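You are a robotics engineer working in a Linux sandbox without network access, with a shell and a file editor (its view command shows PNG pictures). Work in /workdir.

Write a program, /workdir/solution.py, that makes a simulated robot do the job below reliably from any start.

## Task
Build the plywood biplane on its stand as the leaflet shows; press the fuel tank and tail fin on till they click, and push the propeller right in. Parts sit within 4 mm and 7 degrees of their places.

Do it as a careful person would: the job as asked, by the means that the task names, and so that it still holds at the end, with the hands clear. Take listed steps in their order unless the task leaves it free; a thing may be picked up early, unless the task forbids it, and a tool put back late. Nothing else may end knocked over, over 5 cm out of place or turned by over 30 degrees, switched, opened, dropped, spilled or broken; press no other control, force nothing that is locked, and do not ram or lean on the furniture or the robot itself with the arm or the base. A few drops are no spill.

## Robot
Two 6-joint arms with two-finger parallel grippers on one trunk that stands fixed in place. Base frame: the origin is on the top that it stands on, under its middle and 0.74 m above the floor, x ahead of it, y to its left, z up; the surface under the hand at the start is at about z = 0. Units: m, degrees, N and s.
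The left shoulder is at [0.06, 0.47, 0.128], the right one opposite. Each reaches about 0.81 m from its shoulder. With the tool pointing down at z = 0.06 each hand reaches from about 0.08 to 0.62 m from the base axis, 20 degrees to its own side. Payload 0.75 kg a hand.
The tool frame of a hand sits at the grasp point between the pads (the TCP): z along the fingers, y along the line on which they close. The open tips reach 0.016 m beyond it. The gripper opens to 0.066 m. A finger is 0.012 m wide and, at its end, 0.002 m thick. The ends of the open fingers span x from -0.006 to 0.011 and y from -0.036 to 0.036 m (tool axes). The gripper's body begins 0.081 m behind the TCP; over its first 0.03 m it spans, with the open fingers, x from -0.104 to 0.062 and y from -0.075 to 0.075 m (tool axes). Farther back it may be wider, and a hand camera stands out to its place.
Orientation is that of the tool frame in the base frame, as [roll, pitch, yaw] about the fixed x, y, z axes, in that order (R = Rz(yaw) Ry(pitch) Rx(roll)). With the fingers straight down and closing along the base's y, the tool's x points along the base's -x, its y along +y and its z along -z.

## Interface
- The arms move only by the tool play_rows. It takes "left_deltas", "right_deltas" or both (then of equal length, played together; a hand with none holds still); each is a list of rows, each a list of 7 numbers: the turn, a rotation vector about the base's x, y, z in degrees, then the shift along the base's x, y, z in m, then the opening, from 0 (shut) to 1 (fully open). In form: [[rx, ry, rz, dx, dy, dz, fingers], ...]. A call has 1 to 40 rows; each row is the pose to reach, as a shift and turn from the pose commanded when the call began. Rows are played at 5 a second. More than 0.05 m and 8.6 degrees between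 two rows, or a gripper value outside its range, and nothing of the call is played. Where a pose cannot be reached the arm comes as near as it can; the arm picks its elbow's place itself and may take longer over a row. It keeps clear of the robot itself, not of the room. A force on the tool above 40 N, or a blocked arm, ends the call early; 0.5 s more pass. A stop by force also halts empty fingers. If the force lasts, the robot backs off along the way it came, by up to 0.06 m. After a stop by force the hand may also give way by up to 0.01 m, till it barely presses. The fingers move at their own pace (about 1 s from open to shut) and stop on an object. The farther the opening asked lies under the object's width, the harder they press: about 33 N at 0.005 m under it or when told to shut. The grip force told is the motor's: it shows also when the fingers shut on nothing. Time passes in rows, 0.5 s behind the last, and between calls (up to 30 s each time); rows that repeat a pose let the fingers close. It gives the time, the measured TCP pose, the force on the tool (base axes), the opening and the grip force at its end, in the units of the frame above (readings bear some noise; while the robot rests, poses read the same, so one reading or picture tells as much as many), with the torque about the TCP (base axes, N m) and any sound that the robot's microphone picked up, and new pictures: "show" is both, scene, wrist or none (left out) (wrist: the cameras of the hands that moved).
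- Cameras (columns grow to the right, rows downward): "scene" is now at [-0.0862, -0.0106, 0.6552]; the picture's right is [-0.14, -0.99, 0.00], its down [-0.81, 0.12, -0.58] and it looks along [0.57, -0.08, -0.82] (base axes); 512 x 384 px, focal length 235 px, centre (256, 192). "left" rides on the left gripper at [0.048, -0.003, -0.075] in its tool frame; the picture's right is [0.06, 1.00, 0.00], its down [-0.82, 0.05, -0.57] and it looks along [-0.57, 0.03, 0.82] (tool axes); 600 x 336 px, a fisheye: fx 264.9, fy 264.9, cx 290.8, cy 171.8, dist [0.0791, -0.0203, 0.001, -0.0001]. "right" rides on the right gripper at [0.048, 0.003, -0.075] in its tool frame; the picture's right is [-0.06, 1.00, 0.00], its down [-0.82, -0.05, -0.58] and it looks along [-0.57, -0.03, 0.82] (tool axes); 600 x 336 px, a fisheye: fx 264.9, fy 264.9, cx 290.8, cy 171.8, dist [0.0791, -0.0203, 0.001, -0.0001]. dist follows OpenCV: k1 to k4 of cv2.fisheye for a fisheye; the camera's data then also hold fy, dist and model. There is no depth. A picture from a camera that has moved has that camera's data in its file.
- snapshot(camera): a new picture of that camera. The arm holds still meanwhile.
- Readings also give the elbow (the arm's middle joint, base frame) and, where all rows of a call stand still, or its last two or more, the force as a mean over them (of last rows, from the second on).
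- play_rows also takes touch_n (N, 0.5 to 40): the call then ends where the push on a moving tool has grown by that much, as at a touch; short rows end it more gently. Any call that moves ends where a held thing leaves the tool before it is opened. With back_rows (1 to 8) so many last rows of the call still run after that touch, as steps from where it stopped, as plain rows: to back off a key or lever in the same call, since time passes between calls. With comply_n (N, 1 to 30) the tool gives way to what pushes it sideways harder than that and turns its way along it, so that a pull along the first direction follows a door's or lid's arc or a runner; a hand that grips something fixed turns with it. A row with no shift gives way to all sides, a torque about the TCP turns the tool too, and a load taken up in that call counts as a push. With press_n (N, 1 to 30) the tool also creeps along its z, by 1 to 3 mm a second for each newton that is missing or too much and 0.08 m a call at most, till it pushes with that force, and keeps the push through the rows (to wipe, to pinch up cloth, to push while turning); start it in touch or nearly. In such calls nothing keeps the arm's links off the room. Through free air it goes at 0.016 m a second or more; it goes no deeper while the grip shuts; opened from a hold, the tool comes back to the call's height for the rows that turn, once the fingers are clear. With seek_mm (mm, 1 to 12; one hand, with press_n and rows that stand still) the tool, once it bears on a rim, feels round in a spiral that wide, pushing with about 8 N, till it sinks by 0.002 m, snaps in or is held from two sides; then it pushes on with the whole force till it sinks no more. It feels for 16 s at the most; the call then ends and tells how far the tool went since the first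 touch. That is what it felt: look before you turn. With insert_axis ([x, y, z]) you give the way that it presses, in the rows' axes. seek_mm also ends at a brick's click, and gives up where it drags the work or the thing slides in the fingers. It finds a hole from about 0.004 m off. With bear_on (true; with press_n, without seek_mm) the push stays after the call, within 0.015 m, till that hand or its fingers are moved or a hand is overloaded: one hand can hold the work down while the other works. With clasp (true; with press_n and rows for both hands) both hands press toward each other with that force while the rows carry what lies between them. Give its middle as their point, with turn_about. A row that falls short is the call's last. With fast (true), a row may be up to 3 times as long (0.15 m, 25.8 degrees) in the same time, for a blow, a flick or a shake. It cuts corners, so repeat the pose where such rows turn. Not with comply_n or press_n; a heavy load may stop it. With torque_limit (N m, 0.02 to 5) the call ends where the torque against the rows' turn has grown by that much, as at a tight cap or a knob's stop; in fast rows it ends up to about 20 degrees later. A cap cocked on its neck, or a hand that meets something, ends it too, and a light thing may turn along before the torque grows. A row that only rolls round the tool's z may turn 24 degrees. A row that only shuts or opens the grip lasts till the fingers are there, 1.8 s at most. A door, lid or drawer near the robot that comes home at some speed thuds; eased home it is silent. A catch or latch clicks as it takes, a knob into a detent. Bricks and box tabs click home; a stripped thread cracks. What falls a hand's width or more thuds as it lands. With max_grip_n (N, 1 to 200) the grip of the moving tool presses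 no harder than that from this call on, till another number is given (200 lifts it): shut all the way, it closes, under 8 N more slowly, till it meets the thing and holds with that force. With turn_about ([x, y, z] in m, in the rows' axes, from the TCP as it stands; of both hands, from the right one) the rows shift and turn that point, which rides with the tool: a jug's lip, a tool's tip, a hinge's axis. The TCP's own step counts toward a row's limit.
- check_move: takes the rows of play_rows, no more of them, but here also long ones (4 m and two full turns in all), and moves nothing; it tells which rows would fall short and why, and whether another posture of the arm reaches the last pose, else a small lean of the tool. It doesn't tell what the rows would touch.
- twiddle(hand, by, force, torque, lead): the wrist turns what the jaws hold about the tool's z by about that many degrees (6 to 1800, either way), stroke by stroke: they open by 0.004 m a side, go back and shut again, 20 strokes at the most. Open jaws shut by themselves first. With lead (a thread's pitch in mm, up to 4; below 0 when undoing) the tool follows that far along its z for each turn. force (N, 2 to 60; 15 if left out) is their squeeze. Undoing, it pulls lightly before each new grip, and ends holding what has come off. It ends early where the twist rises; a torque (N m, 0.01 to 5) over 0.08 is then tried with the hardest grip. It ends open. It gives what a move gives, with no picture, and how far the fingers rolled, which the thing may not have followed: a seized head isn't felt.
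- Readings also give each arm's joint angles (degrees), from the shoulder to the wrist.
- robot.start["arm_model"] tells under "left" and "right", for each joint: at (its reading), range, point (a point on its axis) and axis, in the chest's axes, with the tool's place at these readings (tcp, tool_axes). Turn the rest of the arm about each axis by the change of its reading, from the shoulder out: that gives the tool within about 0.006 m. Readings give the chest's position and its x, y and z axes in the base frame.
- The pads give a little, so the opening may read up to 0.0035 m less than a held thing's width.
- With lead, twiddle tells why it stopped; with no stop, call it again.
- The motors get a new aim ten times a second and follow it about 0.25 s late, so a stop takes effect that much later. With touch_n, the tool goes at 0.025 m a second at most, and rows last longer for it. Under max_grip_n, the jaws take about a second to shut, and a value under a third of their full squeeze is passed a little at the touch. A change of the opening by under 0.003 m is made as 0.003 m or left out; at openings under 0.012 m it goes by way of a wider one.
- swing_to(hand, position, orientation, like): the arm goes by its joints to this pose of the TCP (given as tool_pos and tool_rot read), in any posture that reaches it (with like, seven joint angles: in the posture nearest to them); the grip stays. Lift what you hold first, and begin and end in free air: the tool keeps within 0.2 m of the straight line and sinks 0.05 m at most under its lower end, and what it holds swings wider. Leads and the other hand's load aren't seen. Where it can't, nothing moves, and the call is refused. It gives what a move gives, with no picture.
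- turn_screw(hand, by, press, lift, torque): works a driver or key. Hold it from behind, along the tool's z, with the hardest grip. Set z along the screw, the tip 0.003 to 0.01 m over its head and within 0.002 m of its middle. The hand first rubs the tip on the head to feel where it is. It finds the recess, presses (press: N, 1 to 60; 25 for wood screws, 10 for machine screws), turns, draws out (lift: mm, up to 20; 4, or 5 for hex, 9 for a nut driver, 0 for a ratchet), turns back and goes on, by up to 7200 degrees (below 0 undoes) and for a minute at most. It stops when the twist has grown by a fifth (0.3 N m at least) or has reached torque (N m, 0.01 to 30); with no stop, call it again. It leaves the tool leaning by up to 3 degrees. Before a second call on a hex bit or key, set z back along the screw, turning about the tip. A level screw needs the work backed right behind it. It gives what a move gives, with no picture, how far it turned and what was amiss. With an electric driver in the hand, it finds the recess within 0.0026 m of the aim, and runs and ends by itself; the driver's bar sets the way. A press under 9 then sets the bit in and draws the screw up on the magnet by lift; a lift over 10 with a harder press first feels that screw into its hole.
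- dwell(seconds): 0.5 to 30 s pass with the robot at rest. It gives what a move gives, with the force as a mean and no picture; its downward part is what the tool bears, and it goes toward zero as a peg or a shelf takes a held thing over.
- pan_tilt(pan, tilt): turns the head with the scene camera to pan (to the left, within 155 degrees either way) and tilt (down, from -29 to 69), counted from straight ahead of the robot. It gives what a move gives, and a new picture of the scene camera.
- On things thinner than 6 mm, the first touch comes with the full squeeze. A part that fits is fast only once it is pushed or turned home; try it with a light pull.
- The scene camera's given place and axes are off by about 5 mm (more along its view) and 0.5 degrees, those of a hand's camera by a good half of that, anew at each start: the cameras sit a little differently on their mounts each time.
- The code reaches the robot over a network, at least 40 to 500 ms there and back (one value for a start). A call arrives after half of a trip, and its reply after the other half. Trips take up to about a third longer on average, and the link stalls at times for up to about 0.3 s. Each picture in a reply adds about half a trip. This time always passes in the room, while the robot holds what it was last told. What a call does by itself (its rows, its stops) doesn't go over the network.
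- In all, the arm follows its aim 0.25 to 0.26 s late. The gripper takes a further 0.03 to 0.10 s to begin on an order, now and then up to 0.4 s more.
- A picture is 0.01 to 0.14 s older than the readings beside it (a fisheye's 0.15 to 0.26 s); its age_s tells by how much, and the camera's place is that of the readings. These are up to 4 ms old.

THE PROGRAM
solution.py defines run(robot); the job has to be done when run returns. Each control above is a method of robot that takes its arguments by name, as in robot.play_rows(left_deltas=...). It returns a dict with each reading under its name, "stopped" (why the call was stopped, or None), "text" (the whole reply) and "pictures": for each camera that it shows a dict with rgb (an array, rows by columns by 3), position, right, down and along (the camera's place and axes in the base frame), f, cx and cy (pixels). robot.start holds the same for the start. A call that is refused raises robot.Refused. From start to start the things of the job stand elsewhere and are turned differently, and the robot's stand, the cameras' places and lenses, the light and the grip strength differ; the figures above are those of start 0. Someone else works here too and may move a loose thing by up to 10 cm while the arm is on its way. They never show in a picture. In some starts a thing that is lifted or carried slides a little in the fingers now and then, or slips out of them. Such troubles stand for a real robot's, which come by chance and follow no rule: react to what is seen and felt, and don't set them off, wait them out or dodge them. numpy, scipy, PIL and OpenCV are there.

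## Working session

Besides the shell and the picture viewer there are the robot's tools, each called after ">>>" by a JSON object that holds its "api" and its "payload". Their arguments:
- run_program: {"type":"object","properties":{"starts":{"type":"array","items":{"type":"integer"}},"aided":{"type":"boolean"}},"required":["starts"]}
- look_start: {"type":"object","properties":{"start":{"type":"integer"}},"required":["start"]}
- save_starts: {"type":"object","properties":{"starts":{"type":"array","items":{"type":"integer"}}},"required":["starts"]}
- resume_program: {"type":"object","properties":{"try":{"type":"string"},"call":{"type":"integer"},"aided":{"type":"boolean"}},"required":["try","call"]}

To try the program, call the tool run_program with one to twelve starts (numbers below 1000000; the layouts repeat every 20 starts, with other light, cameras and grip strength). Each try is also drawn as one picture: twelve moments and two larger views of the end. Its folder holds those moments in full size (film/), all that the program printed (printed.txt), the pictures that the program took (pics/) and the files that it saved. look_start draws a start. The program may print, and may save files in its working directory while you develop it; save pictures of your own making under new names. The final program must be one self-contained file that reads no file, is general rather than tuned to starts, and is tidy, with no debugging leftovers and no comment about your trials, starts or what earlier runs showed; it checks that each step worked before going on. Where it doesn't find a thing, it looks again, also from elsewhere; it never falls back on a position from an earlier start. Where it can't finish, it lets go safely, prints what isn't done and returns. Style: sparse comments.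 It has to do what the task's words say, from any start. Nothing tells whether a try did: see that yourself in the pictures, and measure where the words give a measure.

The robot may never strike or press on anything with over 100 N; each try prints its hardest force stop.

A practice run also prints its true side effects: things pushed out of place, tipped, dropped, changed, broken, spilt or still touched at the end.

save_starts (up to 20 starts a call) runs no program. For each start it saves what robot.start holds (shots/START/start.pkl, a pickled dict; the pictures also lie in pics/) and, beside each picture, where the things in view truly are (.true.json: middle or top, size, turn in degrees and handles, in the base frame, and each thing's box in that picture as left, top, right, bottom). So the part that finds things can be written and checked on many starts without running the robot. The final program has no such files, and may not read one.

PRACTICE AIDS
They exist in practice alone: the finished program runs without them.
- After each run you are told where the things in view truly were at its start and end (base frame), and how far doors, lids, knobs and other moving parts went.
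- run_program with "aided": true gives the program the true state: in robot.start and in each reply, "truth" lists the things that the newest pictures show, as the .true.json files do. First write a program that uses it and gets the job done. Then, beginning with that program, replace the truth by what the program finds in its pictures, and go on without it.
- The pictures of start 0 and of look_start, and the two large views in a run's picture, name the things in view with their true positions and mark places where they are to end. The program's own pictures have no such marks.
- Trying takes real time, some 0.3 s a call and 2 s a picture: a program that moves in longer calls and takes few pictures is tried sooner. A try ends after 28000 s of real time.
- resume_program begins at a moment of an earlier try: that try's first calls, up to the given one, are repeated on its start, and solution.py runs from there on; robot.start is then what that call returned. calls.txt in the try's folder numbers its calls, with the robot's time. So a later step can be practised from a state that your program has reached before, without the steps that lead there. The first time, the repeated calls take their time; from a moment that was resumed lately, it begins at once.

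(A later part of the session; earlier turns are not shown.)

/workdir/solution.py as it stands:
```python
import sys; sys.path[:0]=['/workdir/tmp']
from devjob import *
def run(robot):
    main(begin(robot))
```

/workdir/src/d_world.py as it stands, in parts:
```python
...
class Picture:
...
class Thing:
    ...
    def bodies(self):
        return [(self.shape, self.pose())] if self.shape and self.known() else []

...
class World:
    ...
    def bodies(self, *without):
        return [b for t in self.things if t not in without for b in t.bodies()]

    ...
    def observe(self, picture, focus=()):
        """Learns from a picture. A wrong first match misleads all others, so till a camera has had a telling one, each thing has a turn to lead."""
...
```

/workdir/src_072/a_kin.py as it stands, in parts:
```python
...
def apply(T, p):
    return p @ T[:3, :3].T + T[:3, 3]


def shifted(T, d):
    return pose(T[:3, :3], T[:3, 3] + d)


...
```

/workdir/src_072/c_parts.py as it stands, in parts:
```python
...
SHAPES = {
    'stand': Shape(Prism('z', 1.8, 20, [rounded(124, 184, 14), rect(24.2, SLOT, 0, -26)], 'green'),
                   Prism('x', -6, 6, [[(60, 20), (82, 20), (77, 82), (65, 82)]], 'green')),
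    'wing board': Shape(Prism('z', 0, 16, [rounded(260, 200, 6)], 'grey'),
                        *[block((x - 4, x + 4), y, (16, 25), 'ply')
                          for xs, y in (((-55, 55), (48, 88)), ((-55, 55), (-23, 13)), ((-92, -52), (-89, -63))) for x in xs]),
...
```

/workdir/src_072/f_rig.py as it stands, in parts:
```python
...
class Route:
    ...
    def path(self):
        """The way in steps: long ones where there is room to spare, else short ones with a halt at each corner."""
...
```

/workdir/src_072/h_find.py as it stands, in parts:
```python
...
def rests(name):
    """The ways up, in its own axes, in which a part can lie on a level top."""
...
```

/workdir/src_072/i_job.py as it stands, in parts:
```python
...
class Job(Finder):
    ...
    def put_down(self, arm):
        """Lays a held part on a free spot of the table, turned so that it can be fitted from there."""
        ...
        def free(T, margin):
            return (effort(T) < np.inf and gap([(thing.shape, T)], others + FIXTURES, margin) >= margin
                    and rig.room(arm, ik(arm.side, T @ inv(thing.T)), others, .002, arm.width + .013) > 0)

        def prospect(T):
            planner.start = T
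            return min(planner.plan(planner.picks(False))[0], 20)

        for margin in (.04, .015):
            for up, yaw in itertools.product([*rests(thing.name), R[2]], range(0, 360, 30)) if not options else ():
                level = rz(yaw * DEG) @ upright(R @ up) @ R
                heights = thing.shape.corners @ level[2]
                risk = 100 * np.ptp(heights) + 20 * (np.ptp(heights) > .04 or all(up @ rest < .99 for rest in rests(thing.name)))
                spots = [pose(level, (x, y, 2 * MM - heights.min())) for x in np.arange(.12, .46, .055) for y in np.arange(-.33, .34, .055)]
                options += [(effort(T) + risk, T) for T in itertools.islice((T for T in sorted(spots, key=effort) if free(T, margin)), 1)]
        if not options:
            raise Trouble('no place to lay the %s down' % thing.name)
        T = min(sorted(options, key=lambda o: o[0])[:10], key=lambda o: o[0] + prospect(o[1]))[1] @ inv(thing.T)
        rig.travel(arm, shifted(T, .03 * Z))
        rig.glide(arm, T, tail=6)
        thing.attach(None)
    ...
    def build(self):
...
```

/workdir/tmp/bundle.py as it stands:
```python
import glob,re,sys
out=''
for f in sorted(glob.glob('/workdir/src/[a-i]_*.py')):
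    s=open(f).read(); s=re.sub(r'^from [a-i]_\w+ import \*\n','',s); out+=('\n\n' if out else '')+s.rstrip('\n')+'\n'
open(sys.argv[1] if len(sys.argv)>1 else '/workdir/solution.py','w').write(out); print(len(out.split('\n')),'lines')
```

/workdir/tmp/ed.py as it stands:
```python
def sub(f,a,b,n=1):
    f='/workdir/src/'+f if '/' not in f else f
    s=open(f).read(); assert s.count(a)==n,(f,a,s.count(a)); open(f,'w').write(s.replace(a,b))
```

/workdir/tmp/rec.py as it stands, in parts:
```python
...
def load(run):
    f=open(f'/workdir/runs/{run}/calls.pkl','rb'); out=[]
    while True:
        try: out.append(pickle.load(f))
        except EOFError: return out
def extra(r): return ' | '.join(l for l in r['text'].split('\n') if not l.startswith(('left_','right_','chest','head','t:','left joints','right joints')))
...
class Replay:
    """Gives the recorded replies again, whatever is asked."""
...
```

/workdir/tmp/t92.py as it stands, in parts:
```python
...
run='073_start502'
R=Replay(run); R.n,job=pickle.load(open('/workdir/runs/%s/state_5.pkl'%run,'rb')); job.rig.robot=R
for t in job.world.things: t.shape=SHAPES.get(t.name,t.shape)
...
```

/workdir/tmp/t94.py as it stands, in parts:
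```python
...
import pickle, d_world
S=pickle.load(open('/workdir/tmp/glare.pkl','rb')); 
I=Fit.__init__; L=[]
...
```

```bash
cd /workdir; awk '/saved 5/{f=1} f' runs/073_start502/log.txt | cut -c1-200 | tail -n +150 | uniq | head -50; python3 - <<'EOF'
import sys; sys.path[:0]=['/workdir/tmp']
from rec import *
import numpy as np
C=load('073_start502')
for n in list(range(289,299))+list(range(373,382))+list(range(400,len(C))):
    k,kw,r=C[n]
    print(n,k,len(kw.get('left_deltas',[])),np.round(r.get('left_tool_pos',[0]),3),np.round(r.get('left_tool_rot',[0])),r.get('left_width'),r.get('left_contact_force'),extra(r)[:150] if k!='snapshot' else '')
EOF
```

```text
400 0  plan upper wing 0.1  [('left', 48, [-2.0, 0.0, -4.0], [-0.0, -0.0, -1.0])]
402 0   look *stand:0.90/46 wing :1.00/49 fusel:0.93/84 lower:0.54/12 *fusel:0.63/118 strut:0.20/12 *upper:0.20/238
402 0  TROUBLE the upper wing is not where it should be
402 0  TROUBLE giving up on the upper wing
402 0  > recover upper wing
403 1018  > look_over
405 1023   look stand:0.97/32 wing :0.97/52 fusel:0.97/56 lower:0.93/24 fusel:0.90/37 upper:0.83/37
405 1023  leaflet True [526.  93.]
405 1023  > put_down left
405 1023  plan upper wing 1.4  [('left', 48, [-2.0, 0.0, -1.0], [-0.5, 0.0, -0.9])]
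405 1023  plan upper wing 3.0  [('left', 48, [22.0, 0.0, -0.0], [-0.7, 0.0, -0.7])]
405 1023  plan upper wing 1.4  [('left', 48, [2.0, 0.0, -1.0], [0.5, 0.0, -0.9])]
405 1023  plan upper wing 1.7  [('left', 48, [-2.0, 0.0, -1.0], [-0.5, 0.0, -0.9])]
405 1023  plan upper wing 1.4  [('left', 48, [2.0, 0.0, -1.0], [0.5, 0.0, -0.9])]
405 1023  plan upper wing 2.0  [('left', 48, [2.0, 0.0, -1.0], [0.5, 0.0, -0.9])]
413 0   look stand:0.95/36 wing :1.00/59 *lower:0.75/125 fusel:0.82/161 strut:0.98/71 *strut:0.74/101
413 0    misfit strut [ 0.3 -0.   0.3  0.1]
413 0  audit strut [ 0.5  0.8  0.1  0.6  0.1 -0.5]
413 0  audit strut [ 0.3 -0.9  0.   0.3 -0.3 -0.7]
413 0  audit fuselage [-0.3 -0.3  0.2  0.2  0.2  1. ]
413 0  audit lower wing [ 0.5  0.   0.1  0.4 -0.  -0.7]
417 0   look *stand:0.96/75 *under:0.75/162 lower:0.86/145 fusel:0.81/123 strut:0.55/15 fin:0.87/66
417 0    misfit undercarriage [0.6 0.1 0.3 0.1]
417 0  audit undercarriage [ 0.4  0.1  0.1  0.2 -0.2  0.1]
417 0 Traceback (most recent call last):
  File "/workdir/tmp/devjob.py", line 101, in main
    ST["last"]=last; job.build()
                     ~~~~~~~~~^^
  File "/workdir/src/i_job.py", line 668, in build
    self.add(thing)
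    ~~~~~~~~^^^^^^^
  File "/workdir/src/i_job.py", line 653, in add
    self.persist(self.fit, thing)
    ~~~~~~~~~~~~^^^^^^^^^^^^^^^^^
  File "/workdir/src/i_job.py", line 699, in persist
    raise Trouble('giving up on the %s' % thing.name)
a_kin.Trouble: giving up on the upper wing

418 1103 END 5 un[0.4 0.1 0.1] lo[0.5 0.  0.1] fu[-0.3 -0.3  0.2] st[ 0.3 -0.9  0. ] st[0.5 0.8 0.1]
418 1103 cpu 188.259314517 4.052633149000037
289 pan_tilt 0 [0.338 0.325 0.239] [179.  -2. 179.] 0.0468 [3.3, -2.5, 1.2] 
290 snapshot 0 [0] [0] None None 
291 play_rows 29 [0.102 0.224 0.156] [ -44.  -88. -134.] 0.0468 [0.2, -1.2, 2.9] 
292 play_rows 13 [0.102 0.222 0.127] [ -34.  -87. -144.] 0.0468 [-2.7, -4.3, -0.2] 
293 play_rows 3 [0.102 0.222 0.126] [ -37.  -87. -141.] 0.0598 [0.7, -1.3, -0.5] 
294 play_rows 10 [0.062 0.223 0.126] [ -36.  -87. -142.] 0.0598 [-1.3, -1.9, -2.8] 
295 play_rows 40 [0.079 0.192 0.341] [172.  18.  77.] 0.0598 [-1.5, 0.4, -4.5] 
296 play_rows 16 [0.124 0.238 0.208] [-180.   -2.   90.] 0.0598 [1.4, -4.9, 2.3] 
297 play_rows 3 [0.124 0.238 0.208] [-180.   -2.   89.] 0.0658 [2.2, -2.9, 2.5] 
298 snapshot 0 [0] [0] None None 
373 pan_tilt 0 [0.339 0.326 0.24 ] [179.  -2. 179.] 0.0468 [6.6, -3.5, 2.3] 
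374 snapshot 0 [0] [0] None None 
375 play_rows 33 [0.118 0.221 0.11 ] [-178.   -0.   30.] 0.0468 [1.5, -1.5, 2.5] 
376 play_rows 13 [0.117 0.224 0.075] [-178.   -1.   29.] 0.0468 [0.7, -0.6, -2.3] 
377 play_rows 3 [0.116 0.224 0.075] [-178.   -0.   29.] 0.0598 [-0.5, -2.6, -2.1] 
378 play_rows 11 [0.117 0.225 0.116] [-178.   -0.   30.] 0.0598 [0.5, 0.8, -0.7] 
379 play_rows 10 [0.149 0.241 0.136] [-178.   15.   29.] 0.0598 [-1.0, -0.6, -2.9] 
380 play_rows 3 [0.149 0.241 0.137] [-178.   15.   29.] 0.0658 [-0.8, 0.8, -4.0] 
381 snapshot 0 [0] [0] None None 
400 snapshot 0 [0] [0] None None 
401 play_rows 35 [0.313 0.083 0.182] [-178.    6.  159.] 0.0468 [1.1, -2.3, 3.1] 
402 snapshot 0 [0] [0] None None 
403 dwell 0 [0.313 0.083 0.182] [-178.    6.  159.] 0.0468 [0.7, -2.3, 3.2] 
404 play_rows 13 [0.34  0.326 0.239] [179.  -2. 179.] 0.0468 [6.1, -4.1, 2.4] 
405 pan_tilt 0 [0.34  0.326 0.239] [179.  -2. 179.] 0.0468 [5.5, -4.0, 1.4] 
406 play_rows 29 [0.115 0.224 0.155] [ -43.  -88. -135.] 0.0468 [-0.6, -2.2, 3.2] 
407 play_rows 13 [0.115 0.222 0.123] [ -40.  -87. -138.] 0.0468 [-1.4, -3.2, -1.6] 
408 play_rows 3 [0.115 0.223 0.123] [ -39.  -87. -140.] 0.0598 [0.3, -0.1, -0.3] 
409 play_rows 11 [0.076 0.224 0.123] [ -34.  -88. -144.] 0.0598 [1.8, 2.0, -0.9] 
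410 play_rows 40 [0.341 0.364 0.51 ] [129.   7. 135.] 0.0598 [4.2, -6.0, 9.4] 
411 play_rows 25 [0.336 0.328 0.243] [179.  -2. 179.] 0.0598 [-0.6, 0.3, 1.2] 
412 play_rows 0 [0.336 0.328 0.242] [179.  -2. 179.] 0.0598 [-0.4, 0.7, 1.2] 
413 snapshot 0 [0] [0] None None 
414 play_rows 0 [0.336 0.328 0.242] [179.  -2. 179.] 0.0598 [-1.0, 0.3, 1.2] 
415 play_rows 25 [0.328 0.137 0.096] [180.  46.  73.] 0.0598 [2.4, -0.6, 3.8] 
416 play_rows 3 [0.328 0.137 0.095] [180.  46.  73.] 0.0658 [-1.0, 0.4, 2.1] 
417 snapshot 0 [0] [0] None None 
418 play_rows 25 [0.336 0.326 0.236] [179.  -3. 179.] 0.0658 [0.6, -1.2, -3.3] 
```

View /workdir/runs/073_start502/film.png

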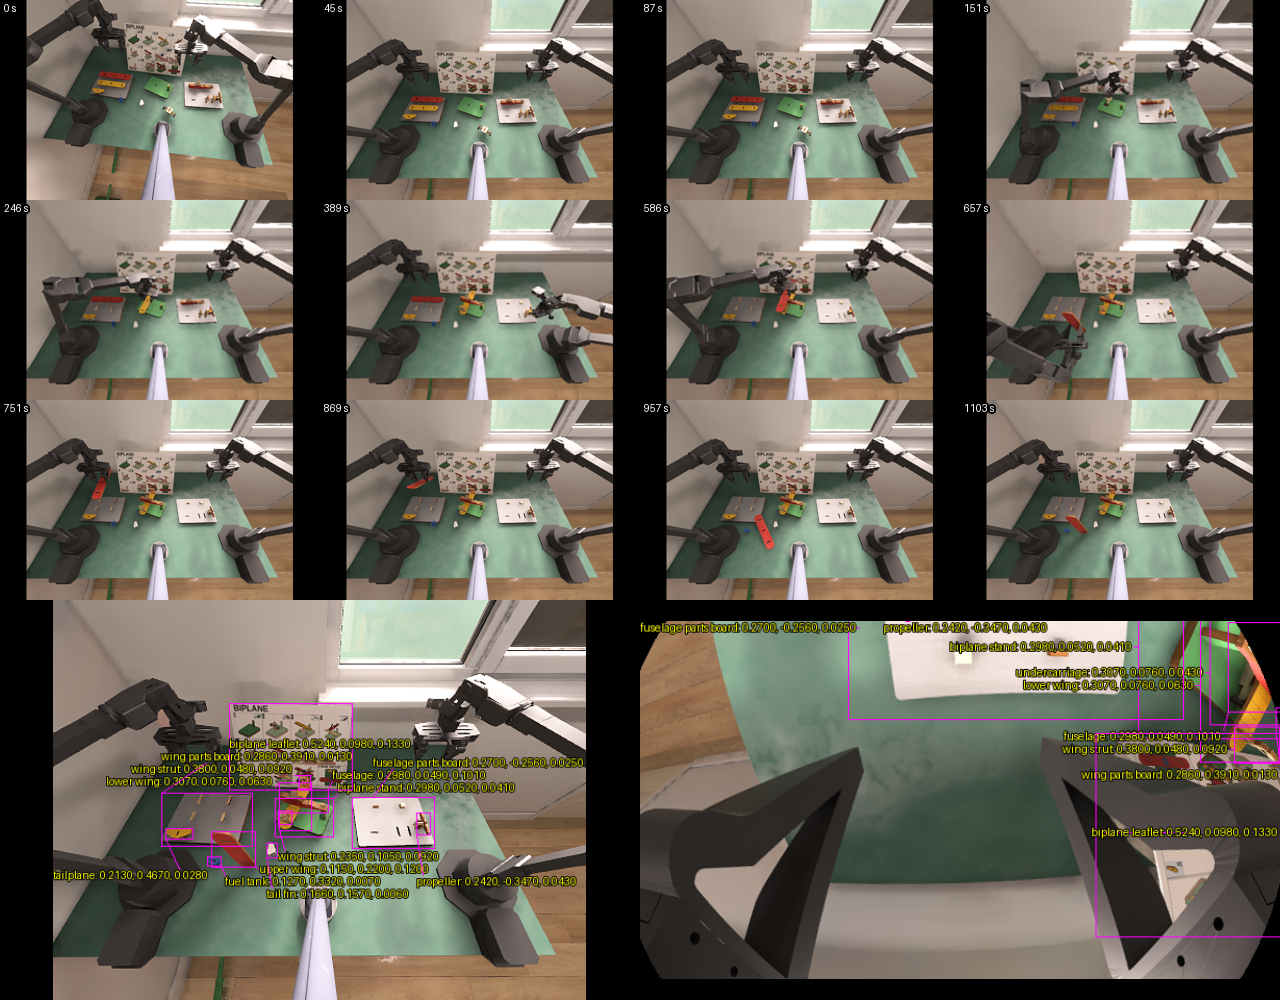

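```bash
cd /workdir/tmp; export OMP_NUM_THREADS=1; cat > t96.py <<'EOF'
import sys,os,glob,time; sys.path[:0]=['/workdir/src','/workdir/tmp']
from i_job import *
import pickle
S=pickle.load(open('/workdir/tmp/glare.pkl','rb')); 
class Stop(Exception): pass
def travel(s,arm,T):
    P=T@arm.held.T; print('  lay at',(apply(P,arm.held.shape.mid)*1e3).round(),'up',P[2,:3].round(2),'span',P[:3,0].round(2),'room %.0f'%(1e3*gap([(arm.held.shape,shifted(P,-.03*Z))],s.world.bodies(arm,arm.held)+FIXTURES,.06))); raise Stop
Rig.travel=travel
for n in (286,355):
    job,data,camera,focus=pickle.loads(S[n])
    for t in job.world.things: t.shape=SHAPES.get(t.name,t.shape)
    job.world.observe(Picture(data,camera),focus); t0=time.time()
    try: job.put_down(job.upper_wing.parent)
    except Stop: print(n,'%.0f s'%(time.time()-t0))
EOF
python3 t96.py; python3 - <<'EOF'
from ed import sub
sub('i_job.py','''        for margin in (.04, .015):
            for up, yaw in itertools.product([*rests(thing.name), R[2]], range(0, 360, 30)) if not options else ():
''','''        for margin in (.04, .015):
            if any(cost < 20 for cost, _ in options):
                break
            for up, yaw in itertools.product([*rests(thing.name), R[2]], range(0, 360, 30)):
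''')
EOF
python3 t96.py
```

```text
  lay at [120. -55.  35.] up [-0.  0.  1.] span [ 0.35  0.94 -0.  ] room 45
286 23 s
  lay at [120. -55.  49.] up [0.11 0.08 0.99] span [0.36 0.93 0.11] room 45
355 24 s
  lay at [120. -55.  35.] up [-0.  0.  1.] span [ 0.35  0.94 -0.  ] room 45
286 22 s
  lay at [120. -55.  49.] up [0.11 0.08 0.99] span [0.36 0.93 0.11] room 45
355 25 s
```

```bash
cd /workdir/tmp; export OMP_NUM_THREADS=1; rm -rf /tmp/mix; cp -r ../src /tmp/mix; cp ../src_072/d_world.py /tmp/mix/; cat > t97.py <<'EOF'
import sys,os,glob,time; sys.path[:0]=[sys.argv[1],'/workdir/tmp']
from i_job import *
import i_job
from rec import *
i_job.print=lambda *a:None
run='073_start502'
R=Replay(run); R.n,job=pickle.load(open('/workdir/runs/%s/state_5.pkl'%run,'rb')); job.rig.robot=R
for t in job.world.things: t.shape=SHAPES.get(t.name,t.shape)
PD=Job.put_down
def put_down(s,arm):
    t0=time.time()
    def travel(s,arm,T):
        P=T@arm.held.T; print(sys.argv[1],R.n,'%.0f s lay at'%(time.time()-t0),(apply(P,arm.held.shape.mid)*1e3).round(),'up',P[2,:3].round(2),'span',P[:3,0].round(2),'room %.0f'%(1e3*gap([(arm.held.shape,shifted(P,-.03*Z))],s.world.bodies(arm,arm.held)+FIXTURES,.06))); raise End
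    Rig.travel=travel; PD(s,arm)
Job.put_down=put_down
try: job.build()
except End: pass
EOF
(python3 t97.py /workdir/src_072 &) ; python3 t97.py /tmp/mix; sleep 2
```

```text
/tmp/mix 290 20 s lay at [175. 220.  35.] up [0. 0. 1.] span [-1.  0.  0.] room 16
```

```bash
cd /workdir; export OMP_NUM_THREADS=1; python3 tmp/bundle.py; cp solution.py tmp/bundle_074.py; cp -r src src_074; python3 -m pyflakes solution.py 2>&1 | head; awk 'length>150' solution.py | wc -l; cd /tmp/fk; timeout 400 python3 /workdir/tmp/fake.py 7 2>&1 | tail -3; cd /workdir; cat tmp/meas.py; diff tmp/bundle_072.py solution.py | head -80
```

```text
2527 lines
python3.13: No module named pyflakes
7
the fingers did not close on the upper wing
the fingers did not close on the upper wing
The biplane is built.
import numpy as np,sys
# rows: start, then x y z yaw (mm, deg) for stand, uc, lw, fus, strut, strut, uw, tp, prop, tank, fin
nom=dict(uc=(26,0,43),lw=(26,0,63),fus=(-2.6,0,101),s1=(26,78,92),s2=(26,78,92),uw=(26,0,121),tp=(-71,0,95),prop=(75.3,0,86),tank=(26,0,131),fin=(-72.3,0,120))
for line in sys.stdin:
    v=np.array(line.split(),float)
    if not len(v): continue
    s=v[1:5]; P=v[5:].reshape(-1,4); th=np.radians(s[3]); f=np.array([np.sin(th),-np.cos(th)]); l=np.array([np.cos(th),np.sin(th)])
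    worst=[]
    for (n,(a,b,z)),p in zip(nom.items(),P):
        d=p[:2]-s[:2]; e=np.linalg.norm([d@f-a,abs(d@l)-b,p[2]-z]); per=360 if n in('fus','tp','prop','fin') else 180
        worst.append((round(e,1),n,abs((p[3]-s[3]+per/2)%per-per/2)))
    print(int(v[0]),'worst mm',max(worst)[:2],'worst deg',max(w[2] for w in worst))
501c501,502
<     def search(self, reach):
---
>     def search(self, reach, sunlit=False):
>         """In a patch of sunlight, things may be twice as bright as the mat suggests, and outshine paler ones."""
508c509
<         index, floor = Picture.index(rgb), np.where(self.mine, .1, .4)
---
>         index, floor = Picture.index(np.array([rgb, rgb / 2][:1 + sunlit])), np.where(self.mine, .1, .4)
511c512
<             unlike = self.picture.lenient[index[:, cut], self.material[:, side, None]]
---
>             unlike = self.picture.lenient[index[..., cut], self.material[:, side, None]].min(0)
514c515,516
<         worth = np.where(step.sum(2) * light[:, None] < -.4 * abs(step.sum(2)), worth * .3, worth)
---
>         if not sunlit:
>             worth = np.where(step.sum(2) * light[:, None] < -.4 * abs(step.sum(2)), worth * .3, worth)
543,544c545,546
<     def __init__(self, picture, own, others, centre, cov):
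<         view, stiff = picture.camera.pose(), np.linalg.inv(cov)
---
>     def __init__(self, picture, own, others, centre, cov, sunlit=False):
>         view, stiff, self.sunlit = picture.camera.pose(), np.linalg.inv(cov), sunlit
554c556
<             edges.search(np.clip(round(3 * sigma), 3, 45))
---
>             edges.search(np.clip(round(3 * sigma), 3, 45), sunlit)
734c736,737
<             for scale, enough in ((1, .93), (9, .65)) if thing in focus else ():
---
>             retries = [(1, .93, False), (9, .65, False)] + [(0, .62, True), (1, .62, True)] * (thing.parent is not None)
>             for scale, enough, sunlit in retries * (thing in focus):
740,741c743,744
<                 second = Fit(picture, own, others, centre, wider)
<                 if second.score > max(fit.score + .05, .5) and second.count > .6 * fit.count:
---
>                 second = Fit(picture, own, others, centre, wider, sunlit)
>                 if second.score > max(fit.score + .05, .5) + .12 * sunlit and second.count > .6 * fit.count:
757c760
<                 edges.search(3)
---
>                 edges.search(3, thing.fit.sunlit)
2125c2128,2130
<             for up, yaw in itertools.product([*rests(thing.name), R[2]], range(0, 360, 30)) if not options else ():
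---
>             if any(cost < 20 for cost, _ in options):
>                 break
>             for up, yaw in itertools.product([*rests(thing.name), R[2]], range(0, 360, 30)):
```

>>> {"api": "run_program", "payload": {"starts": [502,498,499,500,503,504,505,506,507,508,509,510]}}

```text
start 502: the program ran to its end; ended at 1161 s after 509 calls; force stops 0; side effects: none; picture: runs/074_start502/film.png
truly, at the start (base frame, m): biplane stand middle [0.299, 0.051, 0.041], turned 159.0 degrees; undercarriage middle [0.118, -0.034, 0.036], turned -122.0 degrees; lower wing middle [0.281, 0.391, 0.028], turned -93.0 degrees; fuselage middle [0.322, -0.239, 0.051], turned -178.0 degrees; wing strut middle [0.225, -0.273, 0.036], turned -88.0 degrees; wing strut middle [0.226, -0.311, 0.036], turned -88.0 degrees; upper wing middle [0.354, 0.388, 0.028], turned -93.0 degrees; tailplane middle [0.213, 0.467, 0.028], turned -93.0 degrees; propeller middle [0.243, -0.347, 0.043], turned 2.0 degrees; fuel tank middle [0.168, 0.298, 0.015], turned -94.0 degrees; tail fin middle [0.166, 0.157, 0.006], turned 32.0 degrees; fuselage parts board middle [0.27, -0.255, 0.025], turned -88.0 degrees; wing parts board middle [0.286, 0.391, 0.013], turned -93.0 degrees; biplane leaflet middle [0.524, 0.098, 0.133], turned -93.0 degrees
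truly, at the end (base frame, m): biplane stand middle [0.299, 0.051, 0.041], turned 159.0 degrees; undercarriage middle [0.308, 0.076, 0.043], turned 159.0 degrees; lower wing middle [0.308, 0.076, 0.063], turned 159.0 degrees; fuselage middle [0.298, 0.049, 0.101], turned 160.0 degrees; wing strut middle [0.235, 0.104, 0.092], turned -21.0 degrees; wing strut middle [0.38, 0.048, 0.092], turned -21.0 degrees; upper wing middle [0.307, 0.076, 0.121], turned -21.0 degrees; tailplane middle [0.275, -0.016, 0.095], turned 161.0 degrees; propeller middle [0.324, 0.123, 0.086], turned 160.0 degrees; fuel tank middle [0.307, 0.076, 0.131], turned -20.0 degrees; tail fin middle [0.274, -0.017, 0.12], turned 159.0 degrees; wing parts board middle [0.286, 0.391, 0.013], turned -93.0 degrees; fuselage parts board middle [0.271, -0.256, 0.025], turned -89.0 degrees; biplane leaflet middle [0.524, 0.098, 0.133], turned -93.0 degrees
a move ended early: stopped in row 7 (left hand): the held thing left the tool; the commanded pose is now the measured one
the fingers did not close on the tank
a move ended early: out of reach
The biplane is built.

start 498: the program ran to its end; ended at 1182 s after 512 calls; force stops 0; side effects: none; picture: runs/074_start498/film.png
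truly, at the start (base frame, m): biplane stand middle [0.297, 0.077, 0.041], turned -100.0 degrees; undercarriage middle [0.362, -0.335, 0.036], turned 172.0 degrees; lower wing middle [0.334, 0.433, 0.028], turned -79.0 degrees; fuselage middle [0.446, 0.169, 0.035], turned 3.0 degrees; wing strut middle [0.304, -0.181, 0.036], turned -92.0 degrees; wing strut middle [0.303, -0.219, 0.036], turned -92.0 degrees; upper wing middle [0.406, 0.447, 0.028], turned -79.0 degrees; tailplane middle [0.251, 0.49, 0.028], turned -79.0 degrees; propeller middle [0.317, -0.256, 0.043], turned -2.0 degrees; fuel tank middle [0.292, 0.261, 0.007], turned 53.0 degrees; tail fin middle [0.253, 0.191, 0.006], turned -174.0 degrees; fuselage parts board middle [0.351, -0.167, 0.025], turned -92.0 degrees; wing parts board middle [0.339, 0.434, 0.013], turned -79.0 degrees; biplane leaflet middle [0.604, 0.146, 0.133], turned -93.0 degrees
truly, at the end (base frame, m): biplane stand middle [0.294, 0.071, 0.041], turned -98.0 degrees; undercarriage middle [0.268, 0.074, 0.043], turned -98.0 degrees; lower wing middle [0.267, 0.074, 0.063], turned -97.0 degrees; fuselage middle [0.296, 0.07, 0.101], turned -97.0 degrees; wing strut middle [0.257, -0.003, 0.092], turned -97.0 degrees; wing strut middle [0.278, 0.151, 0.092], turned -97.0 degrees; upper wing middle [0.268, 0.074, 0.121], turned -98.0 degrees; tailplane middle [0.364, 0.062, 0.095], turned -97.0 degrees; propeller middle [0.218, 0.08, 0.086], turned -98.0 degrees; fuel tank middle [0.267, 0.074, 0.131], turned 83.0 degrees; tail fin middle [0.365, 0.061, 0.12], turned -97.0 degrees; wing parts board middle [0.339, 0.434, 0.013], turned -79.0 degrees; fuselage parts board middle [0.35, -0.168, 0.025], turned -92.0 degrees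; biplane leaflet middle [0.604, 0.146, 0.133], turned -93.0 degrees
the strut has turned in the fingers
a move ended early: out of reach
The biplane is built.

start 499: the program ran to its end; ended at 992 s after 468 calls; force stops 0; side effects: none; picture: runs/074_start499/film.png
truly, at the start (base frame, m): biplane stand middle [0.278, -0.049, 0.041], turned 89.0 degrees; undercarriage middle [0.116, -0.16, 0.036], turned 63.0 degrees; lower wing middle [0.27, 0.259, 0.028], turned -58.0 degrees; fuselage middle [0.177, -0.342, 0.035], turned -178.0 degrees; wing strut middle [0.29, -0.36, 0.036], turned -88.0 degrees; wing strut middle [0.291, -0.398, 0.036], turned -88.0 degrees; upper wing middle [0.332, 0.298, 0.028], turned -58.0 degrees; tailplane middle [0.172, 0.282, 0.028], turned -58.0 degrees; propeller middle [0.308, -0.434, 0.043], turned 2.0 degrees; fuel tank middle [0.214, 0.152, 0.016], turned 87.0 degrees; tail fin middle [0.208, 0.118, 0.006], turned 121.0 degrees; wing parts board middle [0.274, 0.261, 0.013], turned -58.0 degrees; fuselage parts board middle [0.336, -0.343, 0.025], turned -88.0 degrees; biplane leaflet middle [0.616, -0.034, 0.133], turned -88.0 degrees
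truly, at the end (base frame, m): biplane stand middle [0.279, -0.051, 0.041], turned 88.0 degrees; lower wing middle [0.305, -0.052, 0.063], turned -92.0 degrees; fuselage middle [0.276, -0.05, 0.101], turned 87.0 degrees; wing strut middle [0.308, 0.027, 0.092], turned -92.0 degrees; wing strut middle [0.302, -0.129, 0.092], turned -93.0 degrees; upper wing middle [0.305, -0.052, 0.121], turned -92.0 degrees; tailplane middle [0.208, -0.045, 0.095], turned 86.0 degrees; propeller middle [0.354, -0.055, 0.086], turned 87.0 degrees; fuel tank middle [0.305, -0.052, 0.131], turned 87.0 degrees; tail fin middle [0.206, -0.046, 0.12], turned 87.0 degrees; fuselage parts board middle [0.335, -0.343, 0.025], turned -88.0 degrees; wing parts board middle [0.274, 0.261, 0.013], turned -58.0 degrees; biplane leaflet middle [0.616, -0.034, 0.133], turned -88.0 degrees
The biplane is built.

start 500: the program ran to its end; ended at 1084 s after 505 calls; force stops 0; side effects: none; picture: runs/074_start500/film.png
truly, at the start (base frame, m): biplane stand middle [0.252, -0.013, 0.041], turned 118.0 degrees; undercarriage middle [0.281, -0.161, 0.036], turned 176.0 degrees; lower wing middle [0.276, 0.263, 0.028], turned -91.0 degrees; fuselage middle [0.289, -0.547, 0.035], turned -94.0 degrees; wing strut middle [0.246, -0.377, 0.036], turned -93.0 degrees; wing strut middle [0.244, -0.415, 0.036], turned -93.0 degrees; upper wing middle [0.349, 0.262, 0.028], turned -91.0 degrees; tailplane middle [0.206, 0.336, 0.028], turned -91.0 degrees; propeller middle [0.258, -0.452, 0.043], turned -3.0 degrees; fuel tank middle [0.135, 0.202, 0.007], turned 89.0 degrees; tail fin middle [0.203, 0.177, 0.038], turned -1.0 degrees; biplane leaflet middle [0.534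, -0.045, 0.133], turned -93.0 degrees; wing parts board middle [0.281, 0.263, 0.013], turned -91.0 degrees; fuselage parts board middle [0.293, -0.363, 0.025], turned -93.0 degrees
truly, at the end (base frame, m): biplane stand middle [0.252, -0.016, 0.041], turned 117.0 degrees; undercarriage middle [0.275, -0.004, 0.043], turned 117.0 degrees; lower wing middle [0.275, -0.004, 0.063], turned -63.0 degrees; fuselage middle [0.25, -0.017, 0.101], turned 117.0 degrees; wing strut middle [0.239, 0.066, 0.092], turned -63.0 degrees; wing strut middle [0.31, -0.074, 0.092], turned -63.0 degrees; upper wing middle [0.275, -0.004, 0.121], turned -63.0 degrees; tailplane middle [0.189, -0.048, 0.095], turned 118.0 degrees; propeller middle [0.319, 0.019, 0.086], turned 118.0 degrees; fuel tank middle [0.275, -0.004, 0.131], turned 117.0 degrees; tail fin middle [0.188, -0.049, 0.12], turned 117.0 degrees; fuselage parts board middle [0.292, -0.363, 0.025], turned -94.0 degrees; wing parts board middle [0.281, 0.263, 0.013], turned -91.0 degrees; biplane leaflet middle [0.534, -0.045, 0.133], turned -93.0 degrees
The biplane is built.

start 503: the program ran to its end; ended at 1054 s after 478 calls; force stops 0; side effects: none; picture: runs/074_start503/film.png
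truly, at the start (base frame, m): biplane stand middle [0.305, 0.044, 0.041], turned 93.0 degrees; undercarriage middle [0.153, -0.343, 0.036], turned 90.0 degrees; lower wing middle [0.27, 0.344, 0.028], turned -108.0 degrees; fuselage middle [0.14, -0.102, 0.035], turned 177.0 degrees; wing strut middle [0.24, -0.277, 0.036], turned -91.0 degrees; wing strut middle [0.24, -0.315, 0.036], turned -91.0 degrees; upper wing middle [0.339, 0.322, 0.028], turned -108.0 degrees; tailplane middle [0.224, 0.435, 0.028], turned -108.0 degrees; propeller middle [0.256, -0.351, 0.043], turned -1.0 degrees; fuel tank middle [0.157, 0.367, 0.007], turned 52.0 degrees; tail fin middle [0.21, 0.198, 0.006], turned 143.0 degrees; biplane leaflet middle [0.546, 0.076, 0.133], turned -92.0 degrees; wing parts board middle [0.274, 0.343, 0.013], turned -108.0 degrees; fuselage parts board middle [0.287, -0.261, 0.025], turned -91.0 degrees
truly, at the end (base frame, m): biplane stand middle [0.303, 0.041, 0.041], turned 91.0 degrees; undercarriage middle [0.33, 0.042, 0.043], turned -89.0 degrees; lower wing middle [0.33, 0.042, 0.063], turned -88.0 degrees; fuselage middle [0.301, 0.041, 0.101], turned 92.0 degrees; wing strut middle [0.328, 0.119, 0.092], turned 92.0 degrees; wing strut middle [0.332, -0.036, 0.092], turned -89.0 degrees; upper wing middle [0.33, 0.042, 0.121], turned -88.0 degrees; tailplane middle [0.233, 0.038, 0.095], turned 92.0 degrees; propeller middle [0.38, 0.043, 0.086], turned 91.0 degrees; fuel tank middle [0.33, 0.042, 0.131], turned 92.0 degrees; tail fin middle [0.231, 0.039, 0.12], turned 92.0 degrees; wing parts board middle [0.274, 0.343, 0.013], turned -108.0 degrees; fuselage parts board middle [0.286, -0.261, 0.025], turned -91.0 degrees; biplane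 leaflet middle [0.546, 0.076, 0.133], turned -92.0 degrees
The biplane is built.

start 504: the program ran to its end; ended at 1046 s after 440 calls; force stops 0; side effects: none; picture: runs/074_start504/film.png
truly, at the start (base frame, m): biplane stand middle [0.248, -0.054, 0.041], turned -91.0 degrees; undercarriage middle [0.252, -0.292, 0.04], turned -86.0 degrees; lower wing middle [0.291, 0.18, 0.028], turned -86.0 degrees; fuselage middle [0.251, -0.171, 0.035], turned -72.0 degrees; wing strut middle [0.26, -0.374, 0.036], turned -86.0 degrees; wing strut middle [0.262, -0.412, 0.036], turned -86.0 degrees; upper wing middle [0.364, 0.185, 0.028], turned -86.0 degrees; tailplane middle [0.216, 0.248, 0.028], turned -86.0 degrees; propeller middle [0.281, -0.447, 0.043], turned 4.0 degrees; fuel tank middle [0.222, 0.154, 0.023], turned 4.0 degrees; tail fin middle [0.127, 0.126, 0.006], turned -52.0 degrees; biplane leaflet middle [0.568, -0.005, 0.133], turned -89.0 degrees; wing parts board middle [0.296, 0.181, 0.013], turned -86.0 degrees; fuselage parts board middle [0.304, -0.355, 0.025], turned -86.0 degrees
truly, at the end (base frame, m): biplane stand middle [0.247, -0.056, 0.041], turned -87.0 degrees; undercarriage middle [0.221, -0.058, 0.043], turned -87.0 degrees; lower wing middle [0.221, -0.058, 0.063], turned -86.0 degrees; fuselage middle [0.25, -0.056, 0.101], turned -87.0 degrees; wing strut middle [0.226, -0.136, 0.092], turned -86.0 degrees; wing strut middle [0.216, 0.02, 0.092], turned -86.0 degrees; upper wing middle [0.221, -0.057, 0.121], turned -86.0 degrees; tailplane middle [0.318, -0.052, 0.095], turned -87.0 degrees; propeller middle [0.171, -0.061, 0.086], turned -85.0 degrees; fuel tank middle [0.221, -0.058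, 0.131], turned -87.0 degrees; tail fin middle [0.319, -0.052, 0.12], turned -87.0 degrees; fuselage parts board middle [0.304, -0.355, 0.025], turned -86.0 degrees; wing parts board middle [0.296, 0.181, 0.013], turned -86.0 degrees; biplane leaflet middle [0.568, -0.005, 0.133], turned -89.0 degrees
The biplane is built.

start 505: the program ran to its end; ended at 1134 s after 484 calls; force stops 0; side effects: none; picture: runs/074_start505/film.png
truly, at the start (base frame, m): biplane stand middle [0.318, -0.022, 0.041], turned 159.0 degrees; undercarriage middle [0.301, -0.227, 0.04], turned -95.0 degrees; lower wing middle [0.341, 0.3, 0.028], turned -91.0 degrees; fuselage middle [0.396, -0.286, 0.051], turned 175.0 degrees; wing strut middle [0.296, -0.308, 0.036], turned -95.0 degrees; wing strut middle [0.292, -0.346, 0.036], turned -95.0 degrees; upper wing middle [0.414, 0.298, 0.028], turned -91.0 degrees; tailplane middle [0.271, 0.374, 0.028], turned -91.0 degrees; propeller middle [0.305, -0.384, 0.043], turned -5.0 degrees; fuel tank middle [0.274, 0.211, 0.023], turned -106.0 degrees; tail fin middle [0.362, 0.132, 0.006], turned -140.0 degrees; wing parts board middle [0.346, 0.3, 0.013], turned -91.0 degrees; fuselage parts board middle [0.343, -0.297, 0.025], turned -95.0 degrees; biplane leaflet middle [0.585, 0.051, 0.133], turned -86.0 degrees
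truly, at the end (base frame, m): biplane stand middle [0.316, -0.026, 0.041], turned 160.0 degrees; undercarriage middle [0.325, -0.001, 0.043], turned -20.0 degrees; lower wing middle [0.325, -0.001, 0.063], turned -20.0 degrees; fuselage middle [0.316, -0.028, 0.101], turned 162.0 degrees; wing strut middle [0.251, 0.026, 0.092], turned -20.0 degrees; wing strut middle [0.398, -0.027, 0.092], turned -20.0 degrees; upper wing middle [0.325, -0.001, 0.121], turned -20.0 degrees; tailplane middle [0.294, -0.093, 0.095], turned 161.0 degrees; propeller middle [0.34, 0.047, 0.086], turned 162.0 degrees; fuel tank middle [0.325, -0.001, 0.131], turned -18.0 degrees; tail fin middle [0.294, -0.094, 0.12], turned 162.0 degrees; fuselage parts board middle [0.341, -0.297, 0.025], turned -95.0 degrees; wing parts board middle [0.346, 0.3, 0.013], turned -91.0 degrees; biplane leaflet middle [0.585, 0.051, 0.133], turned -86.0 degrees
The biplane is built.

start 506: the program ran to its end; ended at 986 s after 454 calls; force stops 0; side effects: none; picture: runs/074_start506/film.png
truly, at the start (base frame, m): biplane stand middle [0.301, 0.059, 0.041], turned -69.0 degrees; undercarriage middle [0.055, -0.098, 0.036], turned 94.0 degrees; lower wing middle [0.332, 0.326, 0.028], turned -94.0 degrees; fuselage middle [0.372, -0.19, 0.051], turned -164.0 degrees; wing strut middle [0.286, -0.246, 0.036], turned -74.0 degrees; wing strut middle [0.296, -0.283, 0.036], turned -74.0 degrees; upper wing middle [0.405, 0.321, 0.028], turned -94.0 degrees; tailplane middle [0.266, 0.402, 0.028], turned -94.0 degrees; propeller middle [0.321, -0.314, 0.043], turned 16.0 degrees; fuel tank middle [0.189, 0.376, 0.007], turned 151.0 degrees; tail fin middle [0.196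, 0.222, 0.009], turned -152.0 degrees; fuselage parts board middle [0.326, -0.219, 0.025], turned -74.0 degrees; wing parts board middle [0.337, 0.325, 0.013], turned -94.0 degrees; biplane leaflet middle [0.598, 0.067, 0.133], turned -95.0 degrees
truly, at the end (base frame, m): biplane stand middle [0.372, 0.064, 0.041], turned -70.0 degrees; undercarriage middle [0.347, 0.056, 0.043], turned 110.0 degrees; lower wing middle [0.347, 0.055, 0.063], turned -71.0 degrees; fuselage middle [0.374, 0.065, 0.101], turned -70.0 degrees; wing strut middle [0.373, -0.018, 0.092], turned -71.0 degrees; wing strut middle [0.322, 0.129, 0.092], turned -71.0 degrees; upper wing middle [0.348, 0.055, 0.121], turned -71.0 degrees; tailplane middle [0.439, 0.088, 0.095], turned -71.0 degrees; propeller middle [0.301, 0.039, 0.086], turned -70.0 degrees; fuel tank middle [0.348, 0.055, 0.131], turned -71.0 degrees; tail fin middle [0.44, 0.088, 0.12], turned -70.0 degrees; wing parts board middle [0.337, 0.325, 0.013], turned -94.0 degrees; fuselage parts board middle [0.325, -0.22, 0.025], turned -75.0 degrees; biplane leaflet middle [0.598, 0.067, 0.133], turned -95.0 degrees
the fuselage is not where it should be
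The biplane is built.

start 507: the program ran to its end; ended at 1007 s after 416 calls; force stops 0; side effects: none; picture: runs/074_start507/film.png
truly, at the start (base frame, m): biplane stand middle [0.286, 0.019, 0.041], turned -26.0 degrees; undercarriage middle [0.305, -0.179, 0.04], turned -93.0 degrees; lower wing middle [0.333, 0.362, 0.028], turned -85.0 degrees; fuselage middle [0.402, -0.235, 0.051], turned 177.0 degrees; wing strut middle [0.302, -0.261, 0.036], turned -93.0 degrees; wing strut middle [0.3, -0.299, 0.036], turned -93.0 degrees; upper wing middle [0.406, 0.369, 0.028], turned -85.0 degrees; tailplane middle [0.256, 0.427, 0.028], turned -85.0 degrees; propeller middle [0.314, -0.336, 0.043], turned -3.0 degrees; fuel tank middle [0.191, 0.33, 0.007], turned 92.0 degrees; tail fin middle [0.155, 0.189, 0.006], turned 44.0 degrees; fuselage parts board middle [0.349, -0.248, 0.025], turned -93.0 degrees; wing parts board middle [0.338, 0.362, 0.013], turned -85.0 degrees; biplane leaflet middle [0.596, 0.088, 0.133], turned -92.0 degrees
truly, at the end (base frame, m): biplane stand middle [0.286, 0.017, 0.041], turned -26.0 degrees; undercarriage middle [0.274, -0.006, 0.043], turned -26.0 degrees; lower wing middle [0.274, -0.007, 0.063], turned -26.0 degrees; fuselage middle [0.287, 0.019, 0.101], turned -27.0 degrees; wing strut middle [0.344, -0.041, 0.092], turned -26.0 degrees; wing strut middle [0.204, 0.027, 0.092], turned -26.0 degrees; upper wing middle [0.274, -0.006, 0.121], turned -26.0 degrees; tailplane middle [0.318, 0.081, 0.095], turned -26.0 degrees; propeller middle [0.252, -0.051, 0.086], turned -26.0 degrees; fuel tank middle [0.274, -0.006, 0.131], turned -26.0 degrees; tail fin middle [0.318, 0.082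, 0.12], turned -26.0 degrees; wing parts board middle [0.338, 0.362, 0.013], turned -85.0 degrees; fuselage parts board middle [0.347, -0.249, 0.025], turned -93.0 degrees; biplane leaflet middle [0.596, 0.088, 0.133], turned -92.0 degrees
The biplane is built.

start 508: the program ran to its end; ended at 1220 s after 500 calls; force stops 0; side effects: none; picture: runs/074_start508/film.png
truly, at the start (base frame, m): biplane stand middle [0.333, -0.012, 0.041], turned -83.0 degrees; undercarriage middle [0.125, -0.224, 0.036], turned -71.0 degrees; lower wing middle [0.318, 0.303, 0.028], turned -94.0 degrees; fuselage middle [0.16, -0.117, 0.035], turned 93.0 degrees; wing strut middle [0.279, -0.296, 0.036], turned -87.0 degrees; wing strut middle [0.281, -0.334, 0.036], turned -87.0 degrees; upper wing middle [0.391, 0.297, 0.028], turned -94.0 degrees; tailplane middle [0.253, 0.38, 0.028], turned -94.0 degrees; propeller middle [0.3, -0.37, 0.043], turned 3.0 degrees; fuel tank middle [0.277, 0.158, 0.01], turned 87.0 degrees; tail fin middle [0.158, 0.111, 0.006], turned 142.0 degrees; wing parts board middle [0.323, 0.302, 0.013], turned -94.0 degrees; fuselage parts board middle [0.324, -0.278, 0.025], turned -87.0 degrees; biplane leaflet middle [0.584, -0.013, 0.133], turned -80.0 degrees
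truly, at the end (base frame, m): biplane stand middle [0.333, -0.014, 0.041], turned -83.0 degrees; undercarriage middle [0.307, -0.017, 0.043], turned -82.0 degrees; lower wing middle [0.307, -0.018, 0.063], turned -82.0 degrees; fuselage middle [0.335, -0.013, 0.101], turned -81.0 degrees; wing strut middle [0.318, -0.095, 0.092], turned -82.0 degrees; wing strut middle [0.296, 0.059, 0.092], turned -82.0 degrees; upper wing middle [0.307, -0.017, 0.121], turned -82.0 degrees; tailplane middle [0.403, -0.003, 0.095], turned -81.0 degrees; propeller middle [0.258, -0.025, 0.086], turned -82.0 degrees; fuel tank middle [0.307, -0.017, 0.131], turned 99.0 degrees; tail fin middle [0.405, -0.002, 0.12], turned -81.0 degrees; wing parts board middle [0.323, 0.302, 0.013], turned -94.0 degrees; fuselage parts board middle [0.323, -0.277, 0.025], turned -87.0 degrees; biplane leaflet middle [0.584, -0.013, 0.133], turned -80.0 degrees
The biplane is built.

start 509: the program ran to its end; ended at 1192 s after 565 calls; force stops 0; side effects: none; picture: runs/074_start509/film.png
truly, at the start (base frame, m): biplane stand middle [0.295, -0.093, 0.041], turned -166.0 degrees; undercarriage middle [0.28, -0.281, 0.04], turned -93.0 degrees; lower wing middle [0.274, 0.274, 0.028], turned -66.0 degrees; fuselage middle [0.377, -0.336, 0.051], turned 177.0 degrees; wing strut middle [0.278, -0.363, 0.036], turned -93.0 degrees; wing strut middle [0.276, -0.401, 0.036], turned -93.0 degrees; upper wing middle [0.34, 0.304, 0.028], turned -66.0 degrees; tailplane middle [0.179, 0.311, 0.028], turned -66.0 degrees; propeller middle [0.29, -0.438, 0.043], turned -3.0 degrees; fuel tank middle [0.359, 0.067, 0.007], turned 67.0 degrees; tail fin middle [0.242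, 0.053, 0.006], turned 68.0 degrees; biplane leaflet middle [0.59, -0.081, 0.133], turned -86.0 degrees; fuselage parts board middle [0.325, -0.349, 0.025], turned -93.0 degrees; wing parts board middle [0.278, 0.276, 0.013], turned -66.0 degrees
truly, at the end (base frame, m): biplane stand middle [0.294, -0.094, 0.041], turned -166.0 degrees; undercarriage middle [0.287, -0.069, 0.043], turned 14.0 degrees; lower wing middle [0.287, -0.07, 0.063], turned -166.0 degrees; fuselage middle [0.294, -0.097, 0.101], turned -165.0 degrees; wing strut middle [0.212, -0.089, 0.092], turned 14.0 degrees; wing strut middle [0.363, -0.05, 0.092], turned -166.0 degrees; upper wing middle [0.287, -0.07, 0.121], turned -166.0 degrees; tailplane middle [0.312, -0.163, 0.095], turned -166.0 degrees; propeller middle [0.275, -0.021, 0.086], turned -166.0 degrees; fuel tank middle [0.287, -0.069, 0.131], turned 15.0 degrees; tail fin middle [0.312, -0.165, 0.12], turned -165.0 degrees; fuselage parts board middle [0.322, -0.352, 0.025], turned -92.0 degrees; wing parts board middle [0.278, 0.276, 0.013], turned -66.0 degrees; biplane leaflet middle [0.59, -0.081, 0.133], turned -86.0 degrees
a move ended early: stopped in row 10 (right hand): the held thing left the tool; the commanded pose is now the measured one
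The biplane is built.

start 510: the program ran to its end; ended at 1197 s after 564 calls; force stops 0; side effects: none; picture: runs/074_start510/film.png
truly, at the start (base frame, m): biplane stand middle [0.301, -0.08, 0.041], turned -122.0 degrees; undercarriage middle [0.302, -0.284, 0.04], turned -91.0 degrees; lower wing middle [0.327, 0.207, 0.028], turned -95.0 degrees; fuselage middle [0.358, -0.539, 0.035], turned -101.0 degrees; wing strut middle [0.302, -0.366, 0.036], turned -91.0 degrees; wing strut middle [0.301, -0.404, 0.036], turned -91.0 degrees; upper wing middle [0.399, 0.201, 0.028], turned -95.0 degrees; tailplane middle [0.262, 0.285, 0.028], turned -95.0 degrees; propeller middle [0.317, -0.441, 0.043], turned -1.0 degrees; fuel tank middle [0.161, 0.301, 0.007], turned 143.0 degrees; tail fin middle [0.177, 0.168, 0.006], turned 131.0 degrees; wing parts board middle [0.332, 0.207, 0.013], turned -95.0 degrees; fuselage parts board middle [0.348, -0.351, 0.025], turned -91.0 degrees; biplane leaflet middle [0.576, -0.013, 0.133], turned -89.0 degrees
truly, at the end (base frame, m): biplane stand middle [0.3, -0.081, 0.041], turned -121.0 degrees; undercarriage middle [0.277, -0.068, 0.043], turned 59.0 degrees; lower wing middle [0.277, -0.067, 0.063], turned -120.0 degrees; fuselage middle [0.301, -0.082, 0.101], turned -121.0 degrees; wing strut middle [0.237, -0.135, 0.092], turned 60.0 degrees; wing strut middle [0.316, 0.0, 0.092], turned -120.0 degrees; upper wing middle [0.277, -0.068, 0.121], turned -120.0 degrees; tailplane middle [0.36, -0.118, 0.095], turned -121.0 degrees; propeller middle [0.234, -0.042, 0.086], turned -120.0 degrees; fuel tank middle [0.277, -0.068, 0.131], turned -121.0 degrees; tail fin middle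 [0.361, -0.118, 0.12], turned -121.0 degrees; fuselage parts board middle [0.348, -0.351, 0.025], turned -91.0 degrees; wing parts board middle [0.332, 0.207, 0.013], turned -95.0 degrees; biplane leaflet middle [0.576, -0.013, 0.133], turned -89.0 degrees
the strut is not home
The biplane is built.
```

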